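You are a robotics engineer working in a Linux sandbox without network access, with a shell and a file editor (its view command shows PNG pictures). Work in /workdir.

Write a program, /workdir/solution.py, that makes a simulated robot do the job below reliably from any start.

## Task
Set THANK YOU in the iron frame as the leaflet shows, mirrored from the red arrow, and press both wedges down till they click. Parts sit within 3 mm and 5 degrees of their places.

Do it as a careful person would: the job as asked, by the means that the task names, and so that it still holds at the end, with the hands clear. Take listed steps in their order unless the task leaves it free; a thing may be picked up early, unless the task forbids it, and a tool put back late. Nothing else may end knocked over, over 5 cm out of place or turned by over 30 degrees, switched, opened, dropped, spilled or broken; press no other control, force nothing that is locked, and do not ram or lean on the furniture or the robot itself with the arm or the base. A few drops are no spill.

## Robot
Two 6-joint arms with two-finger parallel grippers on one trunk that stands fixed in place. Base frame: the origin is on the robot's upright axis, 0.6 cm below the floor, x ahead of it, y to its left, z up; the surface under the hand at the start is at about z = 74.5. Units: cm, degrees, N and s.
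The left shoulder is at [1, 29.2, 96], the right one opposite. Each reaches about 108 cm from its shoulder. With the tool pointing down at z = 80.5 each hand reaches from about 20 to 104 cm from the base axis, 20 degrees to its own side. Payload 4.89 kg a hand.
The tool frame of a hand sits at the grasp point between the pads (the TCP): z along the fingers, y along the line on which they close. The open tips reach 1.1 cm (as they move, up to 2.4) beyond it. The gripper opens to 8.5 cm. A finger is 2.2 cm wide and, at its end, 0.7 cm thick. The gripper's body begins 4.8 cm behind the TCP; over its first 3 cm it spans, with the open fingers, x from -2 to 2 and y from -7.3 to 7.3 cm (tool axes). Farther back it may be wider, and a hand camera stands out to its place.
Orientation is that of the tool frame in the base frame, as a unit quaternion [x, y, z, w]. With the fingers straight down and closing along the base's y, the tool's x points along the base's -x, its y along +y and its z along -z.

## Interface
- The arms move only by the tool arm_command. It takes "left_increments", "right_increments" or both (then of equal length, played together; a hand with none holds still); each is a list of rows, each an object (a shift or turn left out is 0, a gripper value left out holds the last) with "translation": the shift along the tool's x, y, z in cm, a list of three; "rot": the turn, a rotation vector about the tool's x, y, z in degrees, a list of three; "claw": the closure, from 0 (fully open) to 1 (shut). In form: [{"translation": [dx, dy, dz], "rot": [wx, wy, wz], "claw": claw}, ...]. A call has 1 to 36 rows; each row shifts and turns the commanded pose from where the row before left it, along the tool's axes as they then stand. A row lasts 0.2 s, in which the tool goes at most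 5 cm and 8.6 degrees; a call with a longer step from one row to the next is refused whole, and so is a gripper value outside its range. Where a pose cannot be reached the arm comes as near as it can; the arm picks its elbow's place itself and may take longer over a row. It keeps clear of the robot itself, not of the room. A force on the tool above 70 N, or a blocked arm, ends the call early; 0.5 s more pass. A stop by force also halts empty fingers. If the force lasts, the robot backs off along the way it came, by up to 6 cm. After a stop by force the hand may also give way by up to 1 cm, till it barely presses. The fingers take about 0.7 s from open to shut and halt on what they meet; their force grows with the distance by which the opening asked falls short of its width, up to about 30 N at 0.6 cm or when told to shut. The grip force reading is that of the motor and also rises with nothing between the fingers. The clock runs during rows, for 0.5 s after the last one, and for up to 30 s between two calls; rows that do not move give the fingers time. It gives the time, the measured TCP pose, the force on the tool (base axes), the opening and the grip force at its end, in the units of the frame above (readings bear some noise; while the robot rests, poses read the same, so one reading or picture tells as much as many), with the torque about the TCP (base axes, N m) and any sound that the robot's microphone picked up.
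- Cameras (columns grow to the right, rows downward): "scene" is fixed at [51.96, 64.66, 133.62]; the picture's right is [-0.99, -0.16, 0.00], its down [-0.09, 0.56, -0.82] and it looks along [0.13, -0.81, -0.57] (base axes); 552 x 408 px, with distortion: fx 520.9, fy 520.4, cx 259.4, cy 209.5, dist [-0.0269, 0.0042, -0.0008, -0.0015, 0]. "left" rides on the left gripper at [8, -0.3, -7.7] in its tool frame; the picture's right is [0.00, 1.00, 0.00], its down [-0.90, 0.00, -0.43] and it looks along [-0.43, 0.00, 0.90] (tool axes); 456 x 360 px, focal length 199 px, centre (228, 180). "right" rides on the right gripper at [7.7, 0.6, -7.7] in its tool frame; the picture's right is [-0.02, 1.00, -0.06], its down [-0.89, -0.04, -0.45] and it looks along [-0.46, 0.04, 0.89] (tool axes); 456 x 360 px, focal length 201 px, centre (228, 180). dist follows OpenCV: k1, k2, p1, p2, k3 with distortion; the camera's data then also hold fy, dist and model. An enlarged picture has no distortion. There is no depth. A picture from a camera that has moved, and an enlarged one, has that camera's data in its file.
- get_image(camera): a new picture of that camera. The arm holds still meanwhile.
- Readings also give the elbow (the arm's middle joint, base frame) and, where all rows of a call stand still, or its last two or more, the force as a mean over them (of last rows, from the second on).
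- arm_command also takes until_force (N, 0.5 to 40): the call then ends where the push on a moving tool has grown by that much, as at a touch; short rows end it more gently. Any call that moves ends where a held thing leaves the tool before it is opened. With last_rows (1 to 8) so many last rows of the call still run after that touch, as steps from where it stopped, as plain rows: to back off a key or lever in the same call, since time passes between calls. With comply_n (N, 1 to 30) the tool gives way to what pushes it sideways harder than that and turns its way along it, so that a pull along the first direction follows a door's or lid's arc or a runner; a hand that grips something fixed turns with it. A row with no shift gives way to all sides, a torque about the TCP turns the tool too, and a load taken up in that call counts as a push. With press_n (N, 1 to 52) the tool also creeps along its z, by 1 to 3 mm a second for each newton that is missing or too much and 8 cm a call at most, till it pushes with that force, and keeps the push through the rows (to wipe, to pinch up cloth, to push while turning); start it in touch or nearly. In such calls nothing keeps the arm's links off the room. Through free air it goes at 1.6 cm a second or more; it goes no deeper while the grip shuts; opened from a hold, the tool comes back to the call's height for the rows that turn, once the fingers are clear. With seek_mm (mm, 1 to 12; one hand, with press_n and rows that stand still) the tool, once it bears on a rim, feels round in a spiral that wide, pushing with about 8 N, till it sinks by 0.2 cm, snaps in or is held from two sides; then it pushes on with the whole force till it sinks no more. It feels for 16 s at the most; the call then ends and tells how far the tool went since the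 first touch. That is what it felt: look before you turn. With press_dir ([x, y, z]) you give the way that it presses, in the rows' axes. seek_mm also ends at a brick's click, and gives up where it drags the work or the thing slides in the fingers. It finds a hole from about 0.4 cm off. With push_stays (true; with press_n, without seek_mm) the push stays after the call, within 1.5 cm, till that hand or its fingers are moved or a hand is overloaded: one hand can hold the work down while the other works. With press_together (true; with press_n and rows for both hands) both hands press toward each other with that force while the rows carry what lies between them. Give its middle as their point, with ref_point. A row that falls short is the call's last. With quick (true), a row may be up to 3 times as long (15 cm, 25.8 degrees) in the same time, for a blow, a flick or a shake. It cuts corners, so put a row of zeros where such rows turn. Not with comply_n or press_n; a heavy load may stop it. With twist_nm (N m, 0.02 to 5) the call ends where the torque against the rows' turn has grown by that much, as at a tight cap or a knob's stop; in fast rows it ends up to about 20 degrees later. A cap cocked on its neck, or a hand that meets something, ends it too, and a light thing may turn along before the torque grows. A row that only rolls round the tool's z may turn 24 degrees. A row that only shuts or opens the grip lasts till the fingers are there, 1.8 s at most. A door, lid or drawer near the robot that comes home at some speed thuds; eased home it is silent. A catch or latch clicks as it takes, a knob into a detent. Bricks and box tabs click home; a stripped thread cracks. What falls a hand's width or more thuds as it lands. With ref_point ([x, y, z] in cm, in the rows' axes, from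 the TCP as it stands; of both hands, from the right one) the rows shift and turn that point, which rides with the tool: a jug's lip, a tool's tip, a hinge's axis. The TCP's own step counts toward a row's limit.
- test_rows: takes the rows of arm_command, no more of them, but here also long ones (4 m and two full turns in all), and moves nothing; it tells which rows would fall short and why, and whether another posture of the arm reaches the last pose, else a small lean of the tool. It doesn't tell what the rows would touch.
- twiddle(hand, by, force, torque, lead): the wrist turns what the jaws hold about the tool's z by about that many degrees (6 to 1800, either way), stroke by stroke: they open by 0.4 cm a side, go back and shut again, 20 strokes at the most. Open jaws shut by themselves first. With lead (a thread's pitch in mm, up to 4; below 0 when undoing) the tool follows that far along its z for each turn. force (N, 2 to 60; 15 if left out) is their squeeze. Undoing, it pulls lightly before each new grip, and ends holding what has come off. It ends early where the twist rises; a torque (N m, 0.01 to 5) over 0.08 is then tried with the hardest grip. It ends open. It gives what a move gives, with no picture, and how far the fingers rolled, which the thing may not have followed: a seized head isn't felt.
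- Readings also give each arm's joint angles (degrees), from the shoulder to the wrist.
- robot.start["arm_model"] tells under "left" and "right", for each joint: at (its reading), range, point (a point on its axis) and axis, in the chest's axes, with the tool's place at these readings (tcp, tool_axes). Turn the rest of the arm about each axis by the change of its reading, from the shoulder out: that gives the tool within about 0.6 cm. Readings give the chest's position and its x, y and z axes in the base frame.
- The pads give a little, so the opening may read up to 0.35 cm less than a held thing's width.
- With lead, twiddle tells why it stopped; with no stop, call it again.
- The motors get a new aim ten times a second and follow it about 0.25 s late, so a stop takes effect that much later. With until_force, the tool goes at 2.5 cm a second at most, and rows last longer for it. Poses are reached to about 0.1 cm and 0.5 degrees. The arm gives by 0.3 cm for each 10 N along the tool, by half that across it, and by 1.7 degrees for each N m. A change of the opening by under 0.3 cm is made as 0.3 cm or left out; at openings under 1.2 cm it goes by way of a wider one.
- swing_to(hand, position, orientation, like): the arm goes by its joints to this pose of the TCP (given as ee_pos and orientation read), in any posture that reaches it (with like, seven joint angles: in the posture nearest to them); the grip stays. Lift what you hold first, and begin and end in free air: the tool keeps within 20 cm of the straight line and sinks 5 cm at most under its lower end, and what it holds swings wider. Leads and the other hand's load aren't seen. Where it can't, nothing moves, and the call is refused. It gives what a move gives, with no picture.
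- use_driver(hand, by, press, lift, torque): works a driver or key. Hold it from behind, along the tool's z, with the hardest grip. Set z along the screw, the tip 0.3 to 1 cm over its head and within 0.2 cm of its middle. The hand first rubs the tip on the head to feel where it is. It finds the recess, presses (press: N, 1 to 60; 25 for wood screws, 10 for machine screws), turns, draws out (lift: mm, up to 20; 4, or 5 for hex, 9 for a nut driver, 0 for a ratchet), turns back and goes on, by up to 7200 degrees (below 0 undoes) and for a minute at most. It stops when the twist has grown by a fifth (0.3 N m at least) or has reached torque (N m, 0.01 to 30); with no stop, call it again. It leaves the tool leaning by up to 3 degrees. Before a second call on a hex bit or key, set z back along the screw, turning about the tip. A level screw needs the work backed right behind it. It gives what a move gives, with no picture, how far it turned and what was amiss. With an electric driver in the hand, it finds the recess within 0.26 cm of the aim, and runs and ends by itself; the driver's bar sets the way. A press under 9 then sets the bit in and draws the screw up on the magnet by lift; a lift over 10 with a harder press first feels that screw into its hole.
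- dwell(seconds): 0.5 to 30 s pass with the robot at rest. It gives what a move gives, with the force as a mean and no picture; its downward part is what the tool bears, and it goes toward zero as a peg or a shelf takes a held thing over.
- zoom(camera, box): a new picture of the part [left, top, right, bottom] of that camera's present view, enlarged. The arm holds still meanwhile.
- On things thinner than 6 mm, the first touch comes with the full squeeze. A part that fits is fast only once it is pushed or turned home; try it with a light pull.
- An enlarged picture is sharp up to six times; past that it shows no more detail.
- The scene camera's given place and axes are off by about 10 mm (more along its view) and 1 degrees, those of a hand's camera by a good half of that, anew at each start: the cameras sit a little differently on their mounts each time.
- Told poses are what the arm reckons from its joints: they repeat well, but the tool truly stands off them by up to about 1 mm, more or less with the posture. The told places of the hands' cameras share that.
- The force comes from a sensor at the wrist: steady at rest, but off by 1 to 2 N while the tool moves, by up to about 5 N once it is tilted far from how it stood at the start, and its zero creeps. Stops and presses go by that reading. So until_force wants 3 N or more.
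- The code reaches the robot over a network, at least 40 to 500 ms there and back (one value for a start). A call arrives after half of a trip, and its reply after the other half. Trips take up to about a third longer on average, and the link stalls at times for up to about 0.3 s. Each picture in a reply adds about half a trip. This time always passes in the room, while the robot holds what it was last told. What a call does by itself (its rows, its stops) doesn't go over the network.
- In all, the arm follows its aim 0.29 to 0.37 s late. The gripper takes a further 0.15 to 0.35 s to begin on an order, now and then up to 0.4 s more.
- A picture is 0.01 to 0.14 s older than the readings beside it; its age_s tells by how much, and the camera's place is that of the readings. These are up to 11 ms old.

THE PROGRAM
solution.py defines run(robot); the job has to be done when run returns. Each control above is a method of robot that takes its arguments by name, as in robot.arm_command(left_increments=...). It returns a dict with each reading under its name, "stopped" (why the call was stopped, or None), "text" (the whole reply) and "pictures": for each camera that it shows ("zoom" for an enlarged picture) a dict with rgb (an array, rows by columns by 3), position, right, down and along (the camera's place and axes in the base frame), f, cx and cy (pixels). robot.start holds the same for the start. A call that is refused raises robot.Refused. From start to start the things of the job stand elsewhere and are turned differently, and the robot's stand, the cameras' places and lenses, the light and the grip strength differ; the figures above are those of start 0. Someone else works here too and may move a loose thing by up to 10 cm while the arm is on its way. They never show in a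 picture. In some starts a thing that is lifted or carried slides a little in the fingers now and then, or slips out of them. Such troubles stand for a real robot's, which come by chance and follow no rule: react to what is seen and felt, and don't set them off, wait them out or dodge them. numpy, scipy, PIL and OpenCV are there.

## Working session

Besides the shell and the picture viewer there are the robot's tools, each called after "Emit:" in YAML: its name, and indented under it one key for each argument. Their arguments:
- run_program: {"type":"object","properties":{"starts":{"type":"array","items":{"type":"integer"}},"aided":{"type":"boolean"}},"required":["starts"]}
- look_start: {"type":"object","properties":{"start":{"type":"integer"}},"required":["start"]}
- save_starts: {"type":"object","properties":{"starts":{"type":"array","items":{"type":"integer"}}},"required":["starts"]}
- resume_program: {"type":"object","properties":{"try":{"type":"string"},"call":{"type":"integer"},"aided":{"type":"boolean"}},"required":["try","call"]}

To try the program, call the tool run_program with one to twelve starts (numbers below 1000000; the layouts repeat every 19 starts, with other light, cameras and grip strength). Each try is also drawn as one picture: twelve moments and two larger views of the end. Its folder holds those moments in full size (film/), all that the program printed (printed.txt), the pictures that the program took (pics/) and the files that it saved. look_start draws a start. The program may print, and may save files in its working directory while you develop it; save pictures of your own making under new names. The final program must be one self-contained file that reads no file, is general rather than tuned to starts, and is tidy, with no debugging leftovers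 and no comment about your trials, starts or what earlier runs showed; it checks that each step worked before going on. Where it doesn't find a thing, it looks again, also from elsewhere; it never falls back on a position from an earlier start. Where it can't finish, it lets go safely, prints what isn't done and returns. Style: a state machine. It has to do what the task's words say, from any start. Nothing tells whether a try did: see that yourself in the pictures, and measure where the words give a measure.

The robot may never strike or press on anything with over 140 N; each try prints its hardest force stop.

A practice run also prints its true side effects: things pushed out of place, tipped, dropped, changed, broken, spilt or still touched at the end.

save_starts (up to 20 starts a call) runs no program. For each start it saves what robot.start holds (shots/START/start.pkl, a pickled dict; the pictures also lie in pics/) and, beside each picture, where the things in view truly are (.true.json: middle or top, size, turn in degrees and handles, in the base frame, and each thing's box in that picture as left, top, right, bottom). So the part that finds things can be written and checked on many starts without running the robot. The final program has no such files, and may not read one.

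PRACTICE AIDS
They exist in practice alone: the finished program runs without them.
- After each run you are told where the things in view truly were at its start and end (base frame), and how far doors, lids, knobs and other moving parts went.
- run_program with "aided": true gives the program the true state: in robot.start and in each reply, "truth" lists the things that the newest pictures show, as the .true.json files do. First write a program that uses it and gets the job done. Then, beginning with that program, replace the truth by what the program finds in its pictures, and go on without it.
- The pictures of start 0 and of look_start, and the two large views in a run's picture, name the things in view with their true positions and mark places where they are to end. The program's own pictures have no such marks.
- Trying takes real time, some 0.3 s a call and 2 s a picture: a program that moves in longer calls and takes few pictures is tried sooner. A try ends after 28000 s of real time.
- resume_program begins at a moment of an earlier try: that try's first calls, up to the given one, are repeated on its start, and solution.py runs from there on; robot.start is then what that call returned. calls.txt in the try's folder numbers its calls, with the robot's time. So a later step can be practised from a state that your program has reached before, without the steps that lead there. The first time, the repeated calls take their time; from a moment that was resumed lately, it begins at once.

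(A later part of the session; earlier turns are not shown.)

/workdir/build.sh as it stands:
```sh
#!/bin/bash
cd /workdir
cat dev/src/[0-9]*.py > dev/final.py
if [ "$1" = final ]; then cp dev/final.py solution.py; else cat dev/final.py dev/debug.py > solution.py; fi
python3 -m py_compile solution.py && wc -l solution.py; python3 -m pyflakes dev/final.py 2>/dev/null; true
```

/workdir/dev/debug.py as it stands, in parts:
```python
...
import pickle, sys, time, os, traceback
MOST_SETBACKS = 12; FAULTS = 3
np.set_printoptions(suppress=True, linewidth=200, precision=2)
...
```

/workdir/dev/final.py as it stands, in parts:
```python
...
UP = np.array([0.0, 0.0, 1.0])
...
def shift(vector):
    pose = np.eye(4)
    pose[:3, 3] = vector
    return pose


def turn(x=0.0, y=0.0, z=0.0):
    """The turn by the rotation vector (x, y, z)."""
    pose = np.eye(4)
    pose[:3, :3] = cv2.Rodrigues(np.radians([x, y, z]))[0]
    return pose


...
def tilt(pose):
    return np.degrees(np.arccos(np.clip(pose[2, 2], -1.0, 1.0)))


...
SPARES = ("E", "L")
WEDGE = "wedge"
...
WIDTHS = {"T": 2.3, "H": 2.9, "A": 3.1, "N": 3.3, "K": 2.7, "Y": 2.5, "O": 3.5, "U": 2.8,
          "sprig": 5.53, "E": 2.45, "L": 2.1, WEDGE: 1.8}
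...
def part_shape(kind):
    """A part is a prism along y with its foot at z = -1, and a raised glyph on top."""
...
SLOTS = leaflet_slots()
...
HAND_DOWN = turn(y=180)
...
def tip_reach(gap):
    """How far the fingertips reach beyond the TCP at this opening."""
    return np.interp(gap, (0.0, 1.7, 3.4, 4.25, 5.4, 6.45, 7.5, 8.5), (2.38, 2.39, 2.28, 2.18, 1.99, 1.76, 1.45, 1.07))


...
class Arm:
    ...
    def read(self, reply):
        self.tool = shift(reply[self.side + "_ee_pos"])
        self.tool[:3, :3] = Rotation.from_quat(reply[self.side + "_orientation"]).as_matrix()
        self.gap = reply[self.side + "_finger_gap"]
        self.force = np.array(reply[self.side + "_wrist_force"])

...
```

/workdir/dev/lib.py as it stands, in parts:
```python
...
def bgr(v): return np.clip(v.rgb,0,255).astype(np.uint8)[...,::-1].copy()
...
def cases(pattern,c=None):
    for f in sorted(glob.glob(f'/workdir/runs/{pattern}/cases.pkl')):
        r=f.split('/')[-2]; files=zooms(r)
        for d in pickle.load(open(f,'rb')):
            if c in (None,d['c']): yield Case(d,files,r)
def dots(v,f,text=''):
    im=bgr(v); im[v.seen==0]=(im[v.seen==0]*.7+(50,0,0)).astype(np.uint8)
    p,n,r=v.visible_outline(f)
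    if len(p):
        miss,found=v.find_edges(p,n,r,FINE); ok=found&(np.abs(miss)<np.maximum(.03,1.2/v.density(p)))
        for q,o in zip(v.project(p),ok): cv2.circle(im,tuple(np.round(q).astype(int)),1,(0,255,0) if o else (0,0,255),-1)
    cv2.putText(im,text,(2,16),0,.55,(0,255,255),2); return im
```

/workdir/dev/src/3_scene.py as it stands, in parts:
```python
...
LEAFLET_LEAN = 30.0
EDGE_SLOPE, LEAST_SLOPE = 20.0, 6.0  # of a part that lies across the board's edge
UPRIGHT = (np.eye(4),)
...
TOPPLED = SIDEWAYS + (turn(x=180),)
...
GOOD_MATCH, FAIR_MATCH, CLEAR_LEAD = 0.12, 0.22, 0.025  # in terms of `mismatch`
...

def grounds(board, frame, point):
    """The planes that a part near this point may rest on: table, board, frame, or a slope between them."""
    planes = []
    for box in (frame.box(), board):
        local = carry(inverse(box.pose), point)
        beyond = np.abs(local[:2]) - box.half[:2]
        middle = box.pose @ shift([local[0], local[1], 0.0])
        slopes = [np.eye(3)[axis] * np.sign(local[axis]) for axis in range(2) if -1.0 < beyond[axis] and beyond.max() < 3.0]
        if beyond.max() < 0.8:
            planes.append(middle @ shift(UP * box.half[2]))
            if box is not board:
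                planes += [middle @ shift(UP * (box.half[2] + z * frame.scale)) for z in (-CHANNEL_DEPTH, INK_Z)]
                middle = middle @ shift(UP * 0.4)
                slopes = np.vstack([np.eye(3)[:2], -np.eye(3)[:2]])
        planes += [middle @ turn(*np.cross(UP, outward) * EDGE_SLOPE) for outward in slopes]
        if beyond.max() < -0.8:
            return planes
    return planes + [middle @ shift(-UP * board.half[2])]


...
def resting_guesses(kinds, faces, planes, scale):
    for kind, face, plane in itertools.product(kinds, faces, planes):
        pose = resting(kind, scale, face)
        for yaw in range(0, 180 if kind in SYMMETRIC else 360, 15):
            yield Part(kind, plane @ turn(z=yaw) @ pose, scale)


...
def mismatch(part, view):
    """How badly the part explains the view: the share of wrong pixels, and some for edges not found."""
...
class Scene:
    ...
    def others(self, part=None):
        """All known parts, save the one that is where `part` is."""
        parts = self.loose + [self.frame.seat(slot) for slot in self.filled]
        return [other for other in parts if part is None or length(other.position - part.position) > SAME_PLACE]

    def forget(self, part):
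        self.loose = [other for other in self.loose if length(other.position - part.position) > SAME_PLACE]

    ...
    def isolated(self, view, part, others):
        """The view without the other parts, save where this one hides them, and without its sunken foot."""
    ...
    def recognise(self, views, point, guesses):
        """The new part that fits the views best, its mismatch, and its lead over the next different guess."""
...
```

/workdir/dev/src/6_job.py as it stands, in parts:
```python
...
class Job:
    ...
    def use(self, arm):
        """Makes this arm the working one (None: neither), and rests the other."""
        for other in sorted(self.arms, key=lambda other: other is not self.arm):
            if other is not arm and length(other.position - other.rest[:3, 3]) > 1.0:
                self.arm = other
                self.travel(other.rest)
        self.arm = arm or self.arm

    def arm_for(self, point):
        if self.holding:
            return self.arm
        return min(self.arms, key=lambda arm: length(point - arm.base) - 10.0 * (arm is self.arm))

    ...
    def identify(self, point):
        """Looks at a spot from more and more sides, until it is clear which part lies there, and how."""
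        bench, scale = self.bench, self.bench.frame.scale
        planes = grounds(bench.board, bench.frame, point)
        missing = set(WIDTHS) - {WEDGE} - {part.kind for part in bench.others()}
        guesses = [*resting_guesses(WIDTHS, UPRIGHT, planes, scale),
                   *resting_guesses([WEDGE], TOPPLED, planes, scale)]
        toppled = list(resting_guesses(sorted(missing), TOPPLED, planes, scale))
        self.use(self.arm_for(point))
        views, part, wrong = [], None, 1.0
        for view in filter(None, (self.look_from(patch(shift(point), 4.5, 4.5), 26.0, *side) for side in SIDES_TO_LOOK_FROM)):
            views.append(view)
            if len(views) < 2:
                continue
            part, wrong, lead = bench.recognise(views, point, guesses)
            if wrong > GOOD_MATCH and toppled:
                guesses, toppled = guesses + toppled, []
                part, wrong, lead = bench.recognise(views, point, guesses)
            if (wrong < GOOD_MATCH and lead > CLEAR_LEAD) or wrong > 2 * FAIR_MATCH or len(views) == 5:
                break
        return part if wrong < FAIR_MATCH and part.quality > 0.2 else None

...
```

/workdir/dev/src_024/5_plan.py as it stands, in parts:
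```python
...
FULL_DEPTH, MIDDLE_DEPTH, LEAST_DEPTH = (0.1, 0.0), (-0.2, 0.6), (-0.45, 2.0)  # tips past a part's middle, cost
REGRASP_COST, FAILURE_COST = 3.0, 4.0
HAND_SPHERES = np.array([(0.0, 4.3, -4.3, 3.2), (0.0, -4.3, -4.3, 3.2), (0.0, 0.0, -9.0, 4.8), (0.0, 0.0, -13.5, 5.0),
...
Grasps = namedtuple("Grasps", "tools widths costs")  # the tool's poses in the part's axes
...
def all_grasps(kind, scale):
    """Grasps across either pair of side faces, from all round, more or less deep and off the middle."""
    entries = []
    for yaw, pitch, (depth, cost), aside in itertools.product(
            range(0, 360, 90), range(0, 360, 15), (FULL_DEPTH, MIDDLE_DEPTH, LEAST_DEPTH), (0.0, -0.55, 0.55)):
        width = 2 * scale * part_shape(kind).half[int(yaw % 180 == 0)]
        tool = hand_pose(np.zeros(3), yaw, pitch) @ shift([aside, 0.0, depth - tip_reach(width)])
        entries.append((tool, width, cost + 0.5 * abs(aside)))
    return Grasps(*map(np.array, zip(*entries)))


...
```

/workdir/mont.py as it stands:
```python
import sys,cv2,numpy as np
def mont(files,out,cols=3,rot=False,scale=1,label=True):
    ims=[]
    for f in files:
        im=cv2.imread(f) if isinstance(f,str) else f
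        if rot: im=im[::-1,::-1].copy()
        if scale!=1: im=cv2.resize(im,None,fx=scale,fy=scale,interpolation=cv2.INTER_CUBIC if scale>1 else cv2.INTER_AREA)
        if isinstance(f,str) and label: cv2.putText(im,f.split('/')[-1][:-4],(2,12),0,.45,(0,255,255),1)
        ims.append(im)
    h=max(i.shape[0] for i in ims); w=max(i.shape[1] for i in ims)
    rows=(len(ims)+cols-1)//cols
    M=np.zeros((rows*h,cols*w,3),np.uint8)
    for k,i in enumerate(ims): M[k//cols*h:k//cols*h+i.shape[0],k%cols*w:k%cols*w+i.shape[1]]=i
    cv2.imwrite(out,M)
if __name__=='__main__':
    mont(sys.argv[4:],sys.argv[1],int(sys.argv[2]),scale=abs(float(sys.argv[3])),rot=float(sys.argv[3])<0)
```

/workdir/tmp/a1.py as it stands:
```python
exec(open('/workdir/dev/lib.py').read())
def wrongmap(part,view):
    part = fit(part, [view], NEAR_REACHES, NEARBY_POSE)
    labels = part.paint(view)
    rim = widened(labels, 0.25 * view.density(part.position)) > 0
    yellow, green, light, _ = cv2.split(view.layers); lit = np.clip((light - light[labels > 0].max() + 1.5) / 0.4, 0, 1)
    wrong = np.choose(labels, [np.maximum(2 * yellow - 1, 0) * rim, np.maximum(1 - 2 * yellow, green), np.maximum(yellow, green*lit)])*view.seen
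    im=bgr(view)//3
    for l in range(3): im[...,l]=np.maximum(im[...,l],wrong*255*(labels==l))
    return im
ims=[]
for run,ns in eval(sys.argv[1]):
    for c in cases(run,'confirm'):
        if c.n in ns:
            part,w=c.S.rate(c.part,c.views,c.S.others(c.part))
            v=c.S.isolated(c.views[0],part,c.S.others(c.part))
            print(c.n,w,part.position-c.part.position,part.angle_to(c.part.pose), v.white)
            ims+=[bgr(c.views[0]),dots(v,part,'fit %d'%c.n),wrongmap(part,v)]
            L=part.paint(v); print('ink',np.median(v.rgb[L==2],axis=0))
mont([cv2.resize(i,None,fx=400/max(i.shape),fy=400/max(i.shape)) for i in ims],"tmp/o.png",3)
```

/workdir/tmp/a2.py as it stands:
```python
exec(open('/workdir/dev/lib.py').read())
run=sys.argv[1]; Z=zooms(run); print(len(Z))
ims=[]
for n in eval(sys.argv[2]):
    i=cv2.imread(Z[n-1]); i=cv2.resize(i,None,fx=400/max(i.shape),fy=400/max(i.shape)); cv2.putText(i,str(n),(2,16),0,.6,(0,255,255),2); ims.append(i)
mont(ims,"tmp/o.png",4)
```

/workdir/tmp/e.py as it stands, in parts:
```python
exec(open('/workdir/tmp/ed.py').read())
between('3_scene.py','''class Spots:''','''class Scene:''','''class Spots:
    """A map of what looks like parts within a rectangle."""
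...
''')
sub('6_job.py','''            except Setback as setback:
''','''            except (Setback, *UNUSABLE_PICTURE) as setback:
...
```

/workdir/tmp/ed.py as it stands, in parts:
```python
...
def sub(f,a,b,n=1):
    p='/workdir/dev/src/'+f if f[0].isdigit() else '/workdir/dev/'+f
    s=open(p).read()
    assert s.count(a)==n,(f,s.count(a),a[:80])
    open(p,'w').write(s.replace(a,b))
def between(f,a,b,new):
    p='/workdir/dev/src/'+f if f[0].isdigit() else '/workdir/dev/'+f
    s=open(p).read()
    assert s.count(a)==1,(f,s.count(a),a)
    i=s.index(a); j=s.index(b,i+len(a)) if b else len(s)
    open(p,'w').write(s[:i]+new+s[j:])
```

Emit:
run_program:
  starts: [20,23,25,31,24,27]

```text
start 20: the program ran to its end; ended at 1231 s after 523 calls; force stops 0; side effects: none; picture: runs/025_start20/film.png
truly, at the start (base frame, cm): letter t block middle [72.7, -23.0, 75.8], turned -119.0 degrees; letter h block middle [60.8, 10.8, 75.8], turned 107.0 degrees; letter a block middle [92.3, -12.7, 75.8], turned 111.0 degrees; letter n block middle [88.6, 24.0, 75.5], turned -16.0 degrees; letter k block middle [64.9, -1.0, 75.8], turned 37.0 degrees; letter y block middle [87.1, -6.3, 75.8], turned 84.0 degrees; letter o block middle [62.0, 23.7, 75.8], turned 105.0 degrees; letter u block middle [73.8, -15.3, 75.8], turned 154.0 degrees; sprig block middle [58.5, 34.8, 75.8], turned -46.0 degrees; brass wedge middle [80.9, -22.7, 75.7], turned 139.0 degrees; brass wedge middle [89.1, -23.5, 75.7], turned -34.0 degrees; letter l block middle [80.0, 25.6, 75.8], turned -71.0 degrees; iron type frame middle [76.2, 7.8, 75.4], turned -76.0 degrees; green project board middle [75.7, 7.7, 74.2], turned -76.0 degrees; letter e block middle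 [80.1, -8.2, 75.7], turned -78.0 degrees
truly, at the end (base frame, cm): letter t block middle [80.7, 1.3, 76.3], turned -76.0 degrees; letter h block middle [80.0, 4.0, 76.3], turned 104.0 degrees; letter a block middle [79.3, 7.0, 76.3], turned -76.0 degrees; letter n block middle [78.5, 10.3, 76.3], turned -77.0 degrees; letter k block middle [77.8, 13.4, 76.3], turned -76.0 degrees; letter y block middle [78.1, -4.2, 76.3], turned -67.0 degrees; letter o block middle [62.0, 23.7, 75.8], turned 105.0 degrees; letter u block middle [73.8, -15.3, 75.8], turned 154.0 degrees; sprig block middle [58.5, 34.8, 75.8], turned -46.0 degrees; brass wedge middle [80.9, -22.7, 75.7], turned 139.0 degrees; brass wedge middle [89.1, -23.6, 75.7], turned -34.0 degrees; beech feed block middle [53.4, 82.6, 76.2], turned -73.0 degrees
Setback in bring: TEST DROP at [-2.69 -7.43  0.  ]
Setback in bring: TEST DROP at [ 8.92 -4.68  0.  ]
Setback in bring: TEST DROP at [10.61 -0.79  0.  ]
Not done: the Y is not in its place; the O is not in its place; the U is not in its place; the sprig is not in its place; the wedge is not in its plac

start 23: the program ran to its end; ended at 1353 s after 525 calls; force stops 0; side effects: none; picture: runs/025_start23/film.png
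truly, at the start (base frame, cm): letter t block middle [61.3, -29.5, 75.6], turned 116.0 degrees; letter h block middle [76.4, 35.4, 75.6], turned 178.0 degrees; letter a block middle [75.5, -31.0, 75.6], turned 136.0 degrees; letter n block middle [54.7, 5.3, 75.6], turned -97.0 degrees; letter k block middle [81.0, -1.9, 75.2], turned -35.0 degrees; letter y block middle [81.9, 14.6, 75.2], turned -101.0 degrees; letter o block middle [61.1, -20.2, 75.6], turned 45.0 degrees; letter u block middle [50.2, 14.5, 74.8], turned 129.0 degrees; sprig block middle [58.9, 30.7, 75.6], turned 161.0 degrees; brass wedge middle [52.5, -2.9, 75.5], turned 1.0 degrees; brass wedge middle [81.6, -8.7, 74.6], turned -23.0 degrees; iron type frame middle [66.2, 4.9, 75.2], turned -93.0 degrees; letter l block middle [74.7, 20.8, 75.6], turned -88.0 degrees; green project board middle [65.8, 4.9, 74.1], turned -93.0 degrees; letter e block middle [65.3, -11.4, 75.6], turned -95.0 degrees; greeting leaflet middle [95.0, 2.9, 87.0], turned -92.0 degrees
truly, at the end (base frame, cm): letter t block middle [68.5, -2.0, 76.1], turned -93.0 degrees; letter h block middle [68.7, 0.5, 76.1], turned 87.0 degrees; letter a block middle [68.8, 3.4, 76.1], turned -93.0 degrees; letter n block middle [69.0, 6.5, 76.1], turned -93.0 degrees; letter k block middle [69.2, 9.4, 76.1], turned -93.0 degrees; letter y block middle [63.3, -1.6, 76.1], turned -93.0 degrees; letter o block middle [63.5, 1.3, 76.1], turned -93.0 degrees; letter u block middle [62.9, -8.3, 75.8], turned 173.0 degrees; sprig block middle [58.9, 30.7, 75.6], turned 161.0 degrees; brass wedge middle [52.5, -2.9, 75.5], turned 1.0 degrees; brass wedge middle [81.6, -8.7, 74.6], turned -23.0 degrees
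Setback in bring: TEST DROP at [8.82 2.88 0.  ]
Setback in bring: stopped in row 12 (right hand): the held thing left the tool; the commanded pose is now the measured one
Setback in bring: TEST DROP at [ 7.56  3.77 -0.  ]
Setback in choose: there is no way to take the U
Setback in choose: there is no way to take the U
Setback in choose: there is no way to take the U
Setback in choose: there is no way to take the U
Setback in choose: there is no way to take the U
Setback in choose: there is no way to take the U
Setback in choose: there is no way to take the U
Setback in choose: there is no way to take the U
Setback in choose: there is no way to take the U
Setback in choose: there is no way to take the U
Not done: the U is not in its place; the sprig is not in its place; the wedge is not in its place; the wedge is not in its place

start 25: the program ran to its end; ended at 959 s after 497 calls; force stops 0; side effects: none; picture: runs/025_start25/film.png
truly, at the start (base frame, cm): letter t block middle [83.6, -26.4, 74.7], turned 38.0 degrees; letter h block middle [50.4, 35.5, 75.3], turned -115.0 degrees; letter a block middle [62.5, 36.3, 75.4], turned 73.0 degrees; letter n block middle [52.8, 22.1, 75.2], turned 61.0 degrees; letter k block middle [58.5, 14.3, 75.4], turned -10.0 degrees; letter y block middle [55.2, 26.5, 75.4], turned -126.0 degrees; letter o block middle [61.4, -1.0, 75.4], turned 107.0 degrees; letter u block middle [81.0, 22.2, 75.4], turned -39.0 degrees; sprig block middle [60.1, 7.2, 75.4], turned 139.0 degrees; brass wedge middle [68.5, -14.3, 75.3], turned 26.0 degrees; brass wedge middle [86.1, -2.8, 75.3], turned -153.0 degrees; letter l block middle [76.4, 25.7, 75.5], turned -73.0 degrees; letter e block middle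 [75.3, -6.0, 75.4], turned -80.0 degrees; iron type frame middle [72.0, 9.0, 75.1], turned -78.0 degrees; green project board middle [71.6, 8.9, 73.9], turned -78.0 degrees
truly, at the end (base frame, cm): letter t block middle [76.4, 2.6, 75.9], turned -78.0 degrees; letter h block middle [75.9, 5.2, 75.9], turned -78.0 degrees; letter a block middle [75.2, 8.2, 75.9], turned -78.0 degrees; letter n block middle [74.5, 11.5, 75.9], turned -78.0 degrees; letter k block middle [73.8, 14.5, 75.9], turned -79.0 degrees; letter y block middle [70.8, 1.5, 75.9], turned -78.0 degrees; letter o block middle [70.1, 4.5, 75.9], turned 102.0 degrees; letter u block middle [69.5, 7.7, 75.9], turned -78.0 degrees; sprig block middle [68.6, 11.9, 75.9], turned -78.0 degrees; brass wedge middle [73.3, 16.9, 75.8], turned -78.0 degrees; brass wedge middle [67.8, 15.7, 75.8], turned 101.0 degrees; beech feed block middle [51.9, 77.8, 75.9], turned -69.0 degrees
Setback in bring: TEST DROP at [-9.75 -4.07  0.  ]
Setback in bring: TEST DROP at [10.64  4.08  0.  ]
Setback in bring: TEST DROP at [-5.69 -2.99  0.  ]
THANK YOU is set, and both wedges have clicked.

start 31: the program ran to its end; ended at 951 s after 506 calls; force stops 0; side effects: none; picture: runs/025_start31/film.png
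truly, at the start (base frame, cm): letter t block middle [58.3, 3.8, 75.7], turned -16.0 degrees; letter h block middle [75.7, -1.5, 75.7], turned 4.0 degrees; letter a block middle [81.4, 6.8, 75.7], turned 63.0 degrees; letter n block middle [53.2, -49.1, 75.7], turned -156.0 degrees; letter k block middle [57.9, -5.1, 75.7], turned -157.0 degrees; letter y block middle [52.9, -42.3, 75.7], turned -135.0 degrees; letter o block middle [70.3, -58.9, 75.0], turned -179.0 degrees; letter u block middle [82.8, -16.4, 75.6], turned 136.0 degrees; sprig block middle [50.3, -20.0, 75.6], turned -74.0 degrees; brass wedge middle [80.2, -33.7, 74.7], turned 8.0 degrees; brass wedge middle [78.8, -26.6, 75.6], turned 9.0 degrees; letter e block middle [62.9, -35.0, 75.9], turned -106.0 degrees; iron type frame middle [66.7, -19.9, 75.4], turned -104.0 degrees; green project board middle [66.3, -19.8, 74.2], turned -104.0 degrees; letter l block middle [78.1, -6.7, 75.9], turned -99.0 degrees
truly, at the end (base frame, cm): letter t block middle [67.7, -27.0, 76.2], turned -104.0 degrees; letter h block middle [68.3, -24.6, 76.2], turned -104.0 degrees; letter a block middle [69.0, -21.8, 76.2], turned -104.0 degrees; letter n block middle [69.9, -18.7, 76.2], turned 76.0 degrees; letter k block middle [70.5, -15.9, 76.2], turned -104.0 degrees; letter y block middle [62.6, -25.6, 76.2], turned -104.0 degrees; letter o block middle [63.3, -22.8, 76.2], turned 76.0 degrees; letter u block middle [64.0, -19.9, 76.2], turned -104.0 degrees; sprig block middle [65.1, -16.0, 76.2], turned -104.0 degrees; brass wedge middle [66.0, -12.5, 76.1], turned -104.0 degrees; brass wedge middle [71.1, -13.8, 76.1], turned -104.0 degrees
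Setback in bring: TEST DROP at [-0.75  5.44  0.  ]
Setback in bring: TEST DROP at [ 7.25 -0.16  0.  ]
Setback in bring: TEST DROP at [-0.2   5.38  0.  ]
THANK YOU is set, and both wedges have clicked.

start 24: the program ran to its end; ended at 1289 s after 606 calls; force stops 0; side effects: none; picture: runs/025_start24/film.png
truly, at the start (base frame, cm): letter t block middle [35.7, -68.8, 75.0], turned -60.0 degrees; letter h block middle [39.3, -63.2, 75.0], turned 5.0 degrees; letter a block middle [52.0, -15.8, 75.0], turned 122.0 degrees; letter n block middle [51.3, -60.9, 75.0], turned -53.0 degrees; letter k block middle [72.8, -24.7, 75.0], turned 127.0 degrees; letter y block middle [33.4, -61.4, 75.0], turned 12.0 degrees; letter o block middle [55.6, -55.1, 75.0], turned 158.0 degrees; letter u block middle [58.3, -14.0, 75.0], turned 56.0 degrees; sprig block middle [72.4, -17.1, 75.0], turned 24.0 degrees; brass wedge middle [34.6, -35.4, 74.0], turned -42.0 degrees; brass wedge middle [34.7, -50.2, 74.9], turned 88.0 degrees; letter e block middle [43.5, -53.2, 74.9], turned -123.0 degrees; iron type frame middle [51.5, -39.8, 74.6], turned -121.0 degrees; green project board middle [51.1, -39.5, 73.5], turned -121.0 degrees; letter l block middle [65.9, -30.2, 75.0], turned -116.0 degrees; greeting leaflet middle [78.0, -47.7, 86.3], turned -119.0 degrees
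truly, at the end (base frame, cm): letter t block middle [50.3, -47.0, 75.5], turned -121.0 degrees; letter h block middle [51.6, -44.8, 75.5], turned -121.0 degrees; letter a block middle [53.2, -42.3, 75.5], turned -120.0 degrees; letter n block middle [54.8, -39.6, 75.5], turned -120.0 degrees; letter k block middle [56.3, -37.0, 75.5], turned -121.0 degrees; letter y block middle [45.7, -44.1, 75.5], turned -121.0 degrees; letter o block middle [47.3, -41.6, 75.5], turned -121.0 degrees; letter u block middle [48.9, -39.0, 75.5], turned -121.0 degrees; sprig block middle [51.0, -35.5, 75.5], turned -120.0 degrees; brass wedge middle [52.8, -32.3, 75.4], turned -121.0 degrees; brass wedge middle [57.4, -35.1, 75.4], turned -121.0 degrees; letter e block middle [43.5, -53.2, 74.9], turned -123.0 degrees; iron type frame middle [51.5, -39.8, 74.6], turned -121.0 degrees; green project board middle [51.1, -39.5, 73.5], turned -121.0 degrees
Setback in bring: TEST DROP at [-4.44  0.71  0.  ]
Setback in bring: TEST DROP at [-10.61  -0.22   0.  ]
Setback in set_down: stopped in row 12 (right hand): the held thing left the tool; the commanded pose is now the measured one
Setback in bring: TEST DROP at [9.44 5.01 0.  ]
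Setback in pick: the wedge does not lie as it did
Setback in pick: stopped in row 6 (right hand): the held thing left the tool; the commanded pose is now the measured one
THANK YOU is set, and both wedges have clicked.

start 27: the program ran to its end; ended at 1140 s after 571 calls; force stops 0; side effects: none; picture: runs/025_start27/film.png
truly, at the start (base frame, cm): letter t block middle [77.9, 29.6, 75.9], turned 77.0 degrees; letter h block middle [62.7, 1.4, 75.9], turned 98.0 degrees; letter a block middle [56.4, -12.0, 75.9], turned -175.0 degrees; letter n block middle [53.0, -21.2, 75.9], turned -174.0 degrees; letter k block middle [72.8, -26.6, 75.9], turned 153.0 degrees; letter y block middle [62.8, -26.4, 75.9], turned -116.0 degrees; letter o block middle [73.1, 23.6, 75.9], turned -147.0 degrees; letter u block middle [90.9, 5.4, 75.8], turned 36.0 degrees; sprig block middle [72.3, 32.0, 75.9], turned 101.0 degrees; brass wedge middle [82.1, -16.0, 75.8], turned -7.0 degrees; brass wedge middle [77.3, -37.9, 75.5], turned 25.0 degrees; letter e block middle [70.1, -16.0, 75.9], turned -106.0 degrees; iron type frame middle [73.9, -1.1, 75.6], turned -104.0 degrees; green project board middle [73.4, -1.0, 74.4], turned -104.0 degrees; letter l block middle [85.3, 11.8, 76.0], turned -99.0 degrees
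truly, at the end (base frame, cm): letter t block middle [74.8, -8.6, 76.4], turned -105.0 degrees; letter h block middle [75.5, -6.0, 76.4], turned -104.0 degrees; letter a block middle [76.2, -3.1, 76.4], turned -104.0 degrees; letter n block middle [77.0, 0.0, 76.4], turned 76.0 degrees; letter k block middle [77.7, 3.0, 76.4], turned -105.0 degrees; letter y block middle [69.5, -7.1, 76.4], turned -104.0 degrees; letter o block middle [70.2, -4.2, 76.4], turned 76.0 degrees; letter u block middle [71.1, -1.1, 76.4], turned -104.0 degrees; sprig block middle [72.1, 3.0, 76.4], turned -104.0 degrees; brass wedge middle [73.0, 6.6, 76.3], turned 77.0 degrees; brass wedge middle [78.3, 5.3, 76.3], turned 76.0 degrees
Setback in bring: TEST DROP at [-4.92 -2.44  0.  ]
Setback in bring: TEST DROP at [ 9.1  -1.65  0.  ]
Setback in pick: the sprig does not lie as it did
Setback in bring: TEST DROP at [6.45 7.15 0.  ]
THANK YOU is set, and both wedges have clicked.
```

```bash
cd /workdir; grep -n -A22 "TEST DROP at .10.61" runs/025_start20/log.txt | cut -c1-190; grep -n -A12 "TEST DROP at . 7.56" runs/025_start23/log.txt | cut -c1-190; grep -n -B3 -A12 "wedge does not lie" runs/025_start24/log.txt | cut -c1-190
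```

```text
135:PRINT Setback in bring: TEST DROP at [10.61 -0.79  0.  ]
136-[recover] #307 t=607 pic=98 cpu=47
137-    frame q 0.737 moved [0.07 0.03 0.09] 0.016 pic 100
138-    recognise 2 wedge 0.209 0.027 [77.74 -3.84 77.02] tilt 156 pic 104
139-    recognise 2 wedge 0.209 0.027 [77.74 -3.84 77.02] tilt 156 pic 104
140-    recognise 3 wedge 0.210 0.019 [77.78 -3.83 77.02] tilt 157 pic 105
141-    recognise 4 wedge 0.196 0.029 [77.91 -3.89 76.73] tilt 143 pic 106
142-    recognise 5 wedge 0.244 0.042 [77.9  -3.89 76.77] tilt 144 pic 107
143-    recognise 2 wedge 0.213 0.028 [77.74 -3.84 77.04] tilt 156 pic 111
144-    recognise 2 wedge 0.213 0.028 [77.74 -3.84 77.04] tilt 156 pic 111
145-    recognise 3 wedge 0.210 0.040 [77.77 -3.83 77.06] tilt 155 pic 112
146-    recognise 4 wedge 0.196 0.036 [77.91 -3.88 76.77] tilt 143 pic 113
147-    recognise 5 wedge 0.250 0.041 [77.91 -3.88 76.76] tilt 143 pic 114
148-[inspect] #341 t=714 pic=114 cpu=90
149-    frame q 0.940 moved [ 0.01 -0.01  0.04] 0.001 pic 116
150-    mismatch rate T 0.106 q 0.749 pic 116 in frame [ 7.32  2.84 -0.04]
151-    mismatch rate T 0.049 q 0.749 pic 116 in frame [ 7.32  2.84 -0.04]
152-    seated T True [ 0.03 -0.04 -0.04] [-0.    0.   -0.06]
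153-    mismatch rate H 0.099 q 0.702 pic 116 in frame [ 4.6   2.8  -0.04]
154-    mismatch rate H 0.079 q 0.702 pic 116 in frame [ 4.6   2.8  -0.04]
155-    seated H True [ 0.06 -0.08 -0.04] [-0.    0.   -0.05]
156-    mismatch rate A 0.086 q 0.791 pic 116 in frame [ 1.46  2.85 -0.05]
157-    mismatch rate A 0.064 q 0.791 pic 116 in frame [ 1.46  2.85 -0.05]
172:PRINT Setback in bring: TEST DROP at [ 7.56  3.77 -0.  ]
173-[recover] #341 t=799 pic=108 cpu=52
174-    frame q 0.950 moved [-0.    0.07  0.05] -0.042 pic 110
175-    recognise 2 wedge 0.162 0.011 [62.95 -8.3  75.3 ] tilt 90 pic 116
176-    recognise 2 U 0.021 0.028 [62.87 -8.33 75.79] tilt 90 pic 116
177-PRINT Setback in choose: there is no way to take the U
178-[recover] #359 t=834 pic=116 cpu=64
179-    frame q 0.938 moved [-0.01 -0.01 -0.01] 0.058 pic 118
180-    recognise 2 wedge 0.184 0.029 [62.94 -8.28 75.29] tilt 90 pic 122
181-    recognise 2 U 0.057 0.027 [62.86 -8.32 75.78] tilt 90 pic 122
182-    recognise 2 E 0.078 0.121 [ 65.27 -11.75  75.38] tilt 0 pic 124
183-PRINT Setback in choose: there is no way to take the U
184-[recover] #376 t=890 pic=124 cpu=80
270-    seated sprig True [-0.01 -0.04 -0.03] [-0.    0.    0.35]
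271-[pick] #466 t=993 pic=147 cpu=109 wedge right 2.694 slot [ 34.78 -50.25  74.8 ] [ 0.55 -0.    2.19] [  -0.   -0. -180.]
272-    mismatch rate wedge 1.150 q 0.000 pic 148 in frame [17.55 -9.12 -0.56]
273:PRINT Setback in pick: the wedge does not lie as it did
274-[recover] #468 t=1000 pic=148 cpu=109
275-    frame q 0.957 moved [ 0.   -0.01 -0.04] -0.049 pic 150
276-    recognise 2 wedge 0.105 0.149 [ 31.73 -55.81  74.82] tilt 0 pic 154
277-[pick] #481 t=1028 pic=154 cpu=114 wedge right 2.854 slot [ 31.73 -55.81  74.82] [0.55 0.   2.19] [0. 0. 0.]
278-    mismatch rate wedge 0.097 q 0.895 pic 155 in frame [23.89 -8.88 -0.48]
279-    feel False way 2.58 went 2.53 F [-0.3 -0.6  1.1] 
280-[bring] #487 t=1045 pic=155 cpu=114
281-    mismatch measure_grasp wedge 0.093 q 0.474 pic 156 in frame [-9.95  2.82  4.4 ]
282-    mismatch measure_grasp wedge 0.046 q 0.670 pic 156 in frame [-10.     2.85   4.33]
283-    mismatch measure_grasp wedge 0.065 q 0.644 pic 156 in frame [-10.16   2.86   4.12]
284-    mismatch measure_grasp wedge 0.030 q 0.886 pic 156 in frame [-10.11   2.87   4.19]
285-    grasp change [-0.    0.    0.12] [-0.01  3.25  0.15] gap 3.26/3.26
```

```bash
cd /workdir; python3 tmp/a2.py 025_start20 "[103,104,105,106,107,115]"; cp tmp/o.png tmp/o1.png;  python3 tmp/a2.py 025_start23 "[109,115,116,121]"; python3 mont.py tmp/o.png 1 1 tmp/o1.png tmp/o.png;  grep -n -B5 -A12 "in pick: stopped" runs/025_start24/log.txt | cut -c1-190
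```

```text
200
198
315-    feel True way 1.10 went 0.78 F [-0.7 -0.9  0. ] 
316-[pick] #532 t=1137 pic=164 cpu=118 wedge right 2.628 slot [ 35.86 -45.55  74.82] [-0.55  0.    2.19] [  -0.   -0. -180.]
317-    mismatch rate wedge 0.098 q 0.904 pic 165 in frame [ 13.21 -10.42  -0.57]
318-    feel False way 2.56 went 2.53 F [-0.1 -0.4  0.5] 
319-      #538 {'stopped': 'stopped in row 6 (right hand): the held thing left the tool; the commanded pose is now the measur
320:PRINT Setback in pick: stopped in row 6 (right hand): the held thing left the tool; the commanded pose is now the measured one
321-[recover] #538 t=1153 pic=165 cpu=118
322-    frame q 0.920 moved [ 0.    0.06 -0.04] 0.093 pic 167
323-    recognise 2 wedge 0.076 0.038 [ 35.91 -47.    74.71] tilt 90 pic 171
324-[pick] #556 t=1188 pic=173 cpu=121 wedge right 17.195 STOP [ 35.91 -47.    74.71] [-1.85  0.    2.1 ] [  0. -30.   0.]
325-    mismatch rate wedge 0.054 q 0.798 pic 174 in frame [14.21 -9.8  -0.6 ]
326-    feel False way 2.66 went 2.66 F [-0.6  0.8  1.4] 
327-[set_down] #562 t=1202 pic=174 cpu=121
328-    mismatch measure_grasp wedge 0.024 q 0.947 pic 175 in frame [14.   -9.56  4.16]
329-    grasp change [ 0.03 -0.08  0.08] [-0.   -0.04  0.17] gap 3.26/3.26
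330-    feel False way 2.20 went 2.16 F [-0.6 -0.5  0. ] 
331-    feel True way 1.10 went 0.79 F [-0.5 -0.7  0. ] 
332-[pick] #569 t=1218 pic=175 cpu=122 wedge right 2.631 slot [ 36.2  -46.92  74.82] [0.55 0.   2.19] [0. 0. 0.]
```

View /workdir/tmp/o.png

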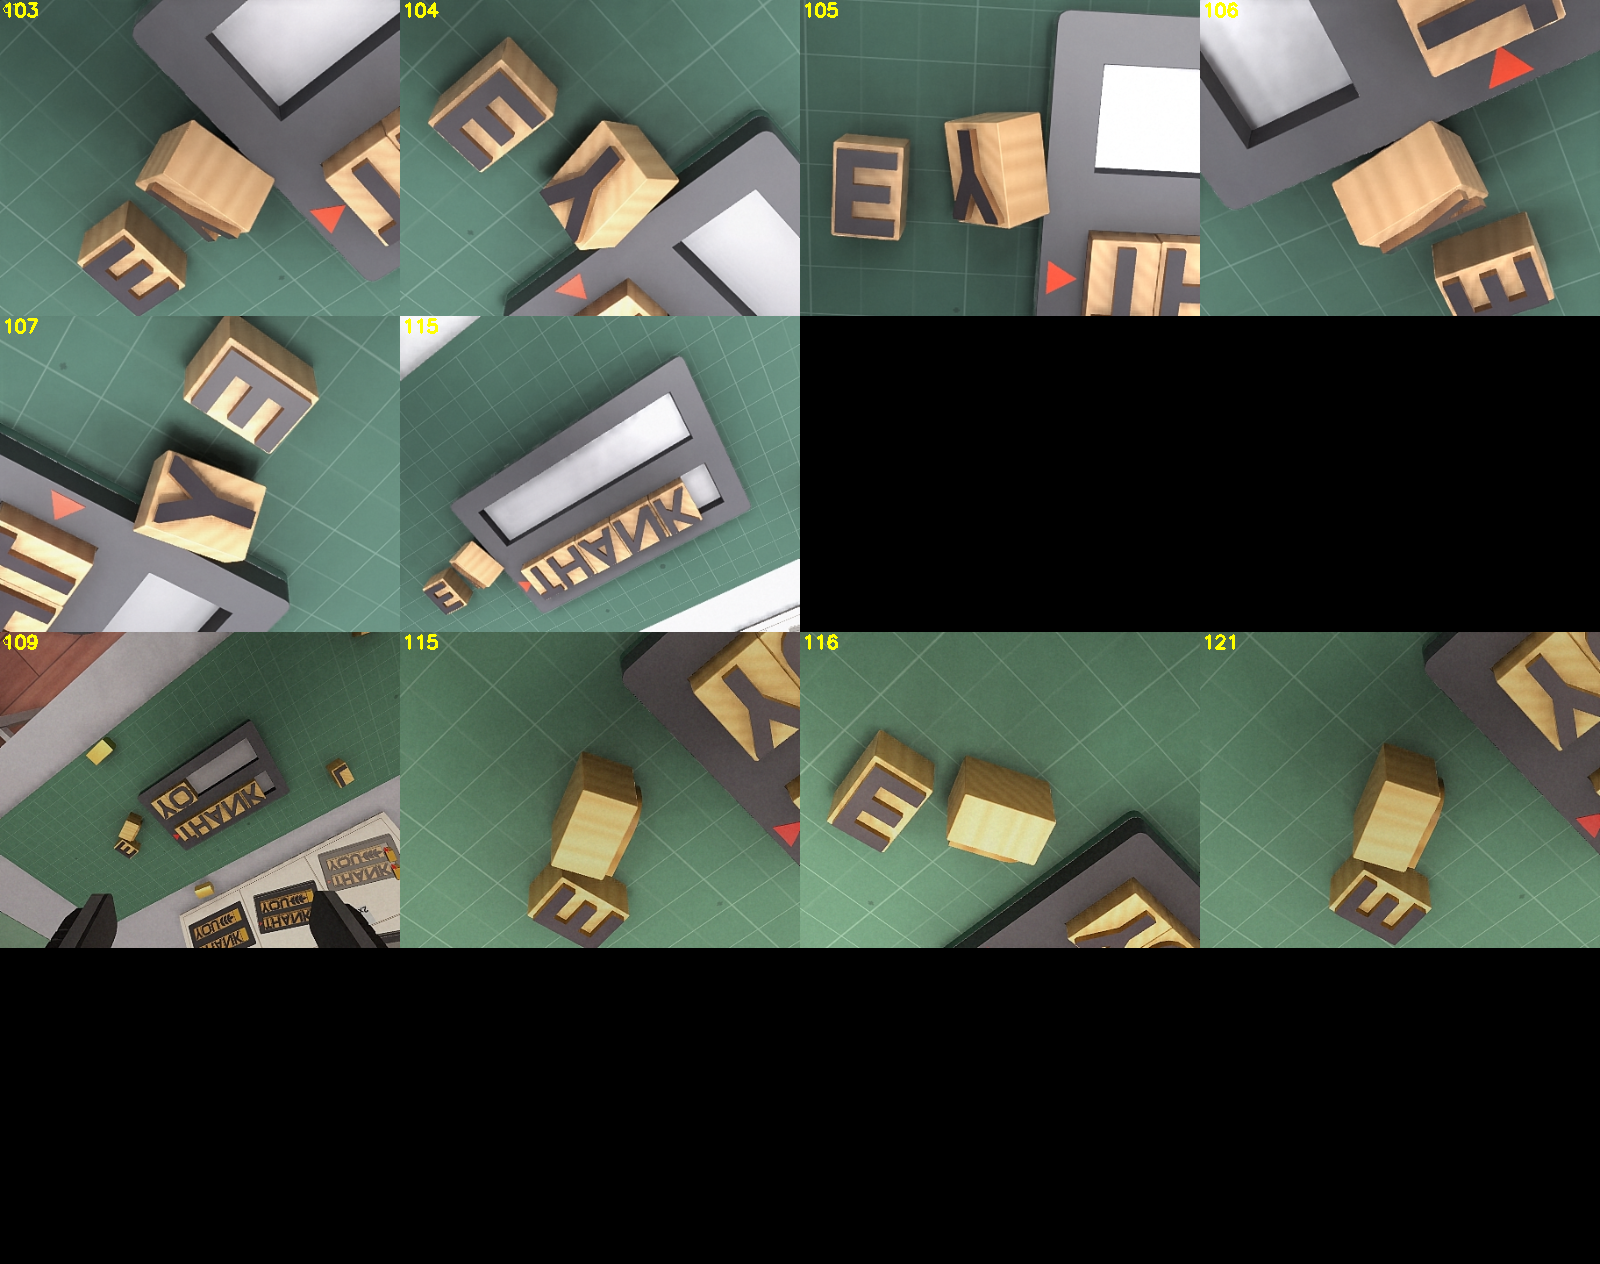

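```bash
cd /workdir; cat > tmp/e1.py <<'E'
exec(open('/workdir/tmp/ed.py').read())
sub('3_scene.py','EDGE_SLOPE, LEAST_SLOPE = 20.0, 6.0  # of a part that lies across the board\'s edge','LEAST_SLOPE, EDGE_SLOPE, STEEP_SLOPE = 6.0, 20.0, 45.0  # of a part that lies across an edge or leans on it')
sub('3_scene.py','def grounds(board, frame, point):','def grounds(board, frame, point, angles):')
sub('3_scene.py','planes += [middle @ turn(*np.cross(UP, outward) * EDGE_SLOPE) for outward in slopes]','planes += [middle @ turn(*np.cross(UP, outward) * angle) for outward in slopes for angle in angles]')
between('6_job.py','''        planes = grounds(bench.board, bench.frame, point)''','''        self.use(self.arm_for(point))
        views, part''','''        planes = grounds(bench.board, bench.frame, point, [EDGE_SLOPE])
        usual = [*resting_guesses(WIDTHS, UPRIGHT, planes, scale), *resting_guesses([WEDGE], TOPPLED, planes, scale)]
        planes = grounds(bench.board, bench.frame, point, [EDGE_SLOPE, STEEP_SLOPE])
''')
between('6_job.py','''            part, wrong, lead = bench.recognise(views, point, guesses)
            if wrong > GOOD''','''            if (wrong < GOOD''','''            part, wrong, lead = bench.recognise(views, point, usual)
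            if wrong > GOOD_MATCH:
                fallen = resting_guesses(bench.missing(), UPRIGHT + TOPPLED, planes, scale)
                part, wrong, lead = bench.recognise(views, point, filter(None, [part, *fallen]))
''')
sub('3_scene.py','''    def forget(self, part):''','''    def missing(self):
        """The kinds of the kit's parts whose places are not known."""
        return Counter([*SPARES, *(slot.kind for slot in SLOTS)]) - Counter(part.kind for part in self.others())

    def forget(self, part):''')
between('5_plan.py','''    """Grasps across either pair''','''    return Grasps(''','''    """Grasps across each pair of faces, from all round, more or less deep and off the middle."""
    size = 2 * scale * part_shape(kind).half
    ways = [(turn(z=yaw), size[int(yaw % 180 == 0)], 0.0) for yaw in range(0, 360, 90)]
    ways += [(shift(UP * (size[2] / 2 - scale)) @ turn(x=roll), size[2], TYPEFACE_COST) for roll in (90, -90)]
    entries = []
    for (axes, width, extra), pitch, (depth, cost), aside in itertools.product(
            ways, range(0, 360, 15), (FULL_DEPTH, MIDDLE_DEPTH, LEAST_DEPTH), (0.0, -0.55, 0.55)):
        tool = axes @ HAND_DOWN @ turn(y=pitch) @ shift([aside, 0.0, depth - tip_reach(width)])
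        entries.append((tool, width, cost + extra + 0.5 * abs(aside)))
''')
sub('5_plan.py','REGRASP_COST, FAILURE_COST = 3.0, 4.0','TYPEFACE_COST, REGRASP_COST, FAILURE_COST = 2.0, 3.0, 4.0')
E
python3 tmp/e1.py; cat > tmp/a4.py <<'E'
src=open('/workdir/tmp/a1.py').read(); exec(src[:src.index('ims=[]')])
ims=[]
def ident(c):
    S=c.S; scale=S.frame.scale; planes=grounds(S.board,S.frame,c.point,[EDGE_SLOPE])
    g=[*resting_guesses(WIDTHS,UPRIGHT,planes,scale),*resting_guesses([WEDGE],TOPPLED,planes,scale)]
    p,w,l=S.recognise(c.views,c.point,g)
    if w>GOOD_MATCH: p,w,l=S.recognise(c.views,c.point,[p,*resting_guesses(S.missing(),UPRIGHT+TOPPLED,grounds(S.board,S.frame,c.point,[EDGE_SLOPE,STEEP_SLOPE]),scale)])
    return p,w,l
for run,n in eval(sys.argv[1]):
  for c in cases(run,'recognise'):
    if c.n==n:
        t=time.time(); p,w,l=ident(c); S=c.S; print(p.kind,w,l,p.quality,p.position,tilt(p.pose),time.time()-t)
        for v in c.views:
            v=S.isolated(v,p,S.others()); ims+=[bgr(v),dots(v,p,'%.3f'%mismatch(p,v)),wrongmap(p,v)]
        break
mont([cv2.resize(i,None,fx=300/max(i.shape),fy=300/max(i.shape)) for i in ims],"tmp/o.png",6)
E
python3 tmp/a4.py "[('025_start20',104),('025_start20',105)]"; cat tmp/plan.py
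```

```text
Y 0.05094328388171844 0.11813448506354383 0.51010101010101 [78.02 -4.1  76.21] 45.978350103915155 6.128780841827393
Y 0.04900633737250377 0.12594324748218436 0.5400696864111498 [78.02 -4.11 76.23] 45.676442852146096 10.346675634384155
exec(open('/workdir/dev/lib.py').read())
for d in sorted(glob.glob('/workdir/runs/'+sys.argv[1])):
    run=d.split('/')[-1]
    st,calls=pickle.load(open(d+'/record.pkl','rb'))
    class R: start=st
    arms=[Arm(R,k) for k in('right','left')]
    B=next(c for c in cases(run) if c.by=='pick').S; B.arms=arms
    t0=time.time(); o=[]
    for slot in SLOTS:
        for n in range(5):
            p=B.next_move([q for q in B.loose if q.kind==slot.kind],slot)
            if p is None: o.append(slot.kind+':NONE'); break
            T=p.part.pose@p.grasp; lean=np.degrees(np.arccos(min(1,-T[2,2])))
            p.arm.tool=p.arm.aim=B.carried(p.part)@p.grasp; p.arm.gap=p.width; B.forget(p.part)
            r=B.route(p.arm,B.carried(p.part.moved(p.goal))@p.grasp,p.part.moved(B.carried(p.part)))
            o.append(f"{p.part.kind[:2]}{'' if p.slot else '*'}:{p.arm.side[0]}{p.cost:.1f}"+(f"/{lean:.0f}" if lean>3 else '')+('' if r and len(r)==1 else f' R{r and len(r)}'))
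            if p.slot: B.filled.append(slot); break
            B.loose.append(p.part.moved(p.goal))
    print(run,' '.join(o),round(time.time()-t0))
```

```bash
cd /workdir; (python3 tmp/plan.py '014*' > tmp/p1.txt & python3 tmp/plan.py '017*' > tmp/p2.txt; wait; cat tmp/p1.txt tmp/p2.txt); sed -i 's/FAULTS = 3/FAULTS = 0/' dev/debug.py; python3 dev/mkresume.py 025_start20 116
```

```text
014_start0 T:r2.0 H:l2.8 A:r2.3 N:l2.3 K:r3.2 Y:r2.1 O*:r7.3 O:r2.0 U:r2.9 sp:r2.3 we:r3.3 we:r3.6 5
014_start1 T:r2.5 H:l2.9 A:r4.1 N:l4.0/13 K:l3.0 Y:r3.1 O:l2.3 U:r3.2 sp:l2.1 we:r6.4/15 we:r4.0 5
014_start10 T:l2.7 H:l2.7 A:l2.7/17 N:l2.2 K:l2.8 Y:l2.7 O:r3.3 U:l3.0 sp:l2.4 we:l3.8 we:r4.1 3
014_start2 T:r2.1 H:l3.2/15 A:l2.7 N:r2.2 K:l2.6 Y:r2.2 O:r3.7/19 U:l3.4/20 sp:l2.4 we:l3.4 we*:r9.2/12 we:l3.4 6
014_start3 T:l5.2/14 H:l3.2/22 A:r3.4/13 N*:l7.0 N:l2.3 K:r3.4/16 Y:l2.7 O:r3.1 U:l3.9/16 sp:l2.7 we:r3.8 we*:l8.5/11 we:l3.3 8
014_start5 T:r1.3 H:r1.9 A:r2.1 N:r1.7 K:r2.5 Y:r1.8 O:r2.1 U:r2.8 sp:r2.5 we:r2.7 we*:r18.6 we*:r14.6/30 we:r2.6 12
014_start6 T:r3.2 H:l2.9/20 A:l2.4 N:l2.2/16 K:l2.7 Y:l2.3 O:l2.5 U:l3.2 sp:l2.4 we:l3.8 we:r4.3 3
014_start8 T*:l7.6 T:r2.3 H:r3.0 A:r2.6 N:r2.2 K:r3.1 Y:r2.5 O:l2.8 U*:l11.5/20 U:r3.3 sp:l2.7 we:r4.0 we:r4.1/15 5
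017_start11 T:l2.4 H:r3.1 A:l2.7 N:l2.4 K:l3.2 Y:r2.8 O:r3.1 U:l3.6 sp:l2.6 we:l4.0 we:r4.1 3
017_start13 T:r2.1 H:l2.8 A:l2.0 N:l1.9 K*:l7.2/8 K:l2.3 Y:l1.8 O*:l7.4/9 O:l2.0 U:l2.6 sp:l1.5 we:l3.2 we:l3.2 5
017_start14 T:l3.5 H:r3.1 A:r3.0/18 N:r3.2 K:l2.6 Y:r2.3 O:l2.9 U:l2.8/12 sp:l2.3 we:r3.6 we:r3.5 3
017_start15 T:r2.6/19 H:l2.5/16 A:r3.0/17 N:l2.2 K:l2.7/22 Y:l6.4/15 O:l2.7 U:l2.6 sp:l2.0 we:r3.5 we:l5.7/13 3
017_start16 T*:r10.2/24 T:l2.5 H:l3.1 A:l3.1/20 N:l2.3/16 K*:r8.3/8 K:l3.0 Y:l2.6/18 O:l2.9 U:l3.6/18 sp:l2.5 we:l3.8 we:l5.9/15 5
017_start17 T:r2.1 H:r2.4 A:r2.1 N:l3.1 K:r4.8 Y:r2.1 O*:l8.0 O:r2.2 U:l3.3 sp:l2.4 we:r3.0 we:r3.4 6
017_start18 T:r1.9 H:r6.3/7 A:r2.1 N:r2.4 K:r2.9 Y:r2.7 O:r2.2 U:r2.7 sp:r2.3 we:r3.7 we:r3.7 6
017_start5 T:r1.3 H:r1.9 A:r2.1 N:r1.7 K:r2.5 Y:r1.8 O:r2.1 U:r2.7 sp:r2.5 we:r2.7 we*:r18.8 we*:r14.6/30 we:r2.6 12
1861 solution.py
```

Emit:
resume_program:
  try: "025_start20"
  call: 345

```text
start 20: the program ran to its end; ended at 1058 s after 174 calls; force stops 0; side effects: none; picture: runs/026_start20/film.png
truly, at the start (base frame, cm): letter t block middle [72.7, -23.0, 75.8], turned -119.0 degrees; letter h block middle [60.8, 10.8, 75.8], turned 107.0 degrees; letter a block middle [92.3, -12.7, 75.8], turned 111.0 degrees; letter n block middle [88.6, 24.0, 75.5], turned -16.0 degrees; letter k block middle [64.9, -1.0, 75.8], turned 37.0 degrees; letter y block middle [87.1, -6.3, 75.8], turned 84.0 degrees; letter o block middle [62.0, 23.7, 75.8], turned 105.0 degrees; letter u block middle [73.8, -15.3, 75.8], turned 154.0 degrees; sprig block middle [58.5, 34.8, 75.8], turned -46.0 degrees; brass wedge middle [80.9, -22.7, 75.7], turned 139.0 degrees; brass wedge middle [89.1, -23.5,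 75.7], turned -34.0 degrees; letter l block middle [80.0, 25.6, 75.8], turned -71.0 degrees; iron type frame middle [76.2, 7.8, 75.4], turned -76.0 degrees; green project board middle [75.7, 7.7, 74.2], turned -76.0 degrees; letter e block middle [80.1, -8.2, 75.7], turned -78.0 degrees
truly, at the end (base frame, cm): letter t block middle [80.7, 1.3, 76.3], turned -76.0 degrees; letter h block middle [80.0, 4.0, 76.3], turned 104.0 degrees; letter a block middle [79.3, 7.0, 76.3], turned -76.0 degrees; letter n block middle [78.5, 10.3, 76.3], turned -77.0 degrees; letter k block middle [77.8, 13.4, 76.3], turned -76.0 degrees; letter y block middle [75.1, 0.1, 76.3], turned -76.0 degrees; letter o block middle [74.3, 3.1, 76.3], turned -76.0 degrees; letter u block middle [73.6, 6.3, 76.3], turned -76.0 degrees; sprig block middle [72.5, 10.6, 76.3], turned -76.0 degrees; brass wedge middle [77.2, 15.8, 76.2], turned -76.0 degrees; brass wedge middle [71.6, 14.4, 76.2], turned -76.0 degrees; beech feed block middle [53.4, 82.6, 76.2], turned -73.0 degrees
THANK YOU is set, and both wedges have clicked.
```

```bash
cd /workdir; grep "^\[" runs/026_start20/log.txt | head -12 | cut -c1-170; python3 dev/mkresume.py 025_start23 118
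```

```text
[inspect] #0 t=0 pic=0 cpu=1
[search] #4 t=737 pic=2 cpu=1
[pick] #21 t=771 pic=10 cpu=7 Y right 5.090 slot [77.99 -4.06 76.2 ] [-0.    0.    2.16] [0. 0. 0.]
[bring] #28 t=793 pic=11 cpu=7
[insert] #31 t=795 pic=13 cpu=7
[check_seat] #43 t=812 pic=14 cpu=7
[pick] #44 t=812 pic=15 cpu=8 O left 2.315 slot [61.92 23.67 75.56] [ 0.   -0.    2.16] [  -0.   -0. -180.]
[bring] #52 t=830 pic=16 cpu=8
[insert] #56 t=836 pic=18 cpu=8
[check_seat] #63 t=848 pic=19 cpu=8
[pick] #64 t=848 pic=20 cpu=8 U right 3.186 slot [ 73.77 -15.35  75.64] [-0.55  0.    2.16] [0. 0. 0.]
[bring] #71 t=867 pic=21 cpu=8
1861 solution.py
```

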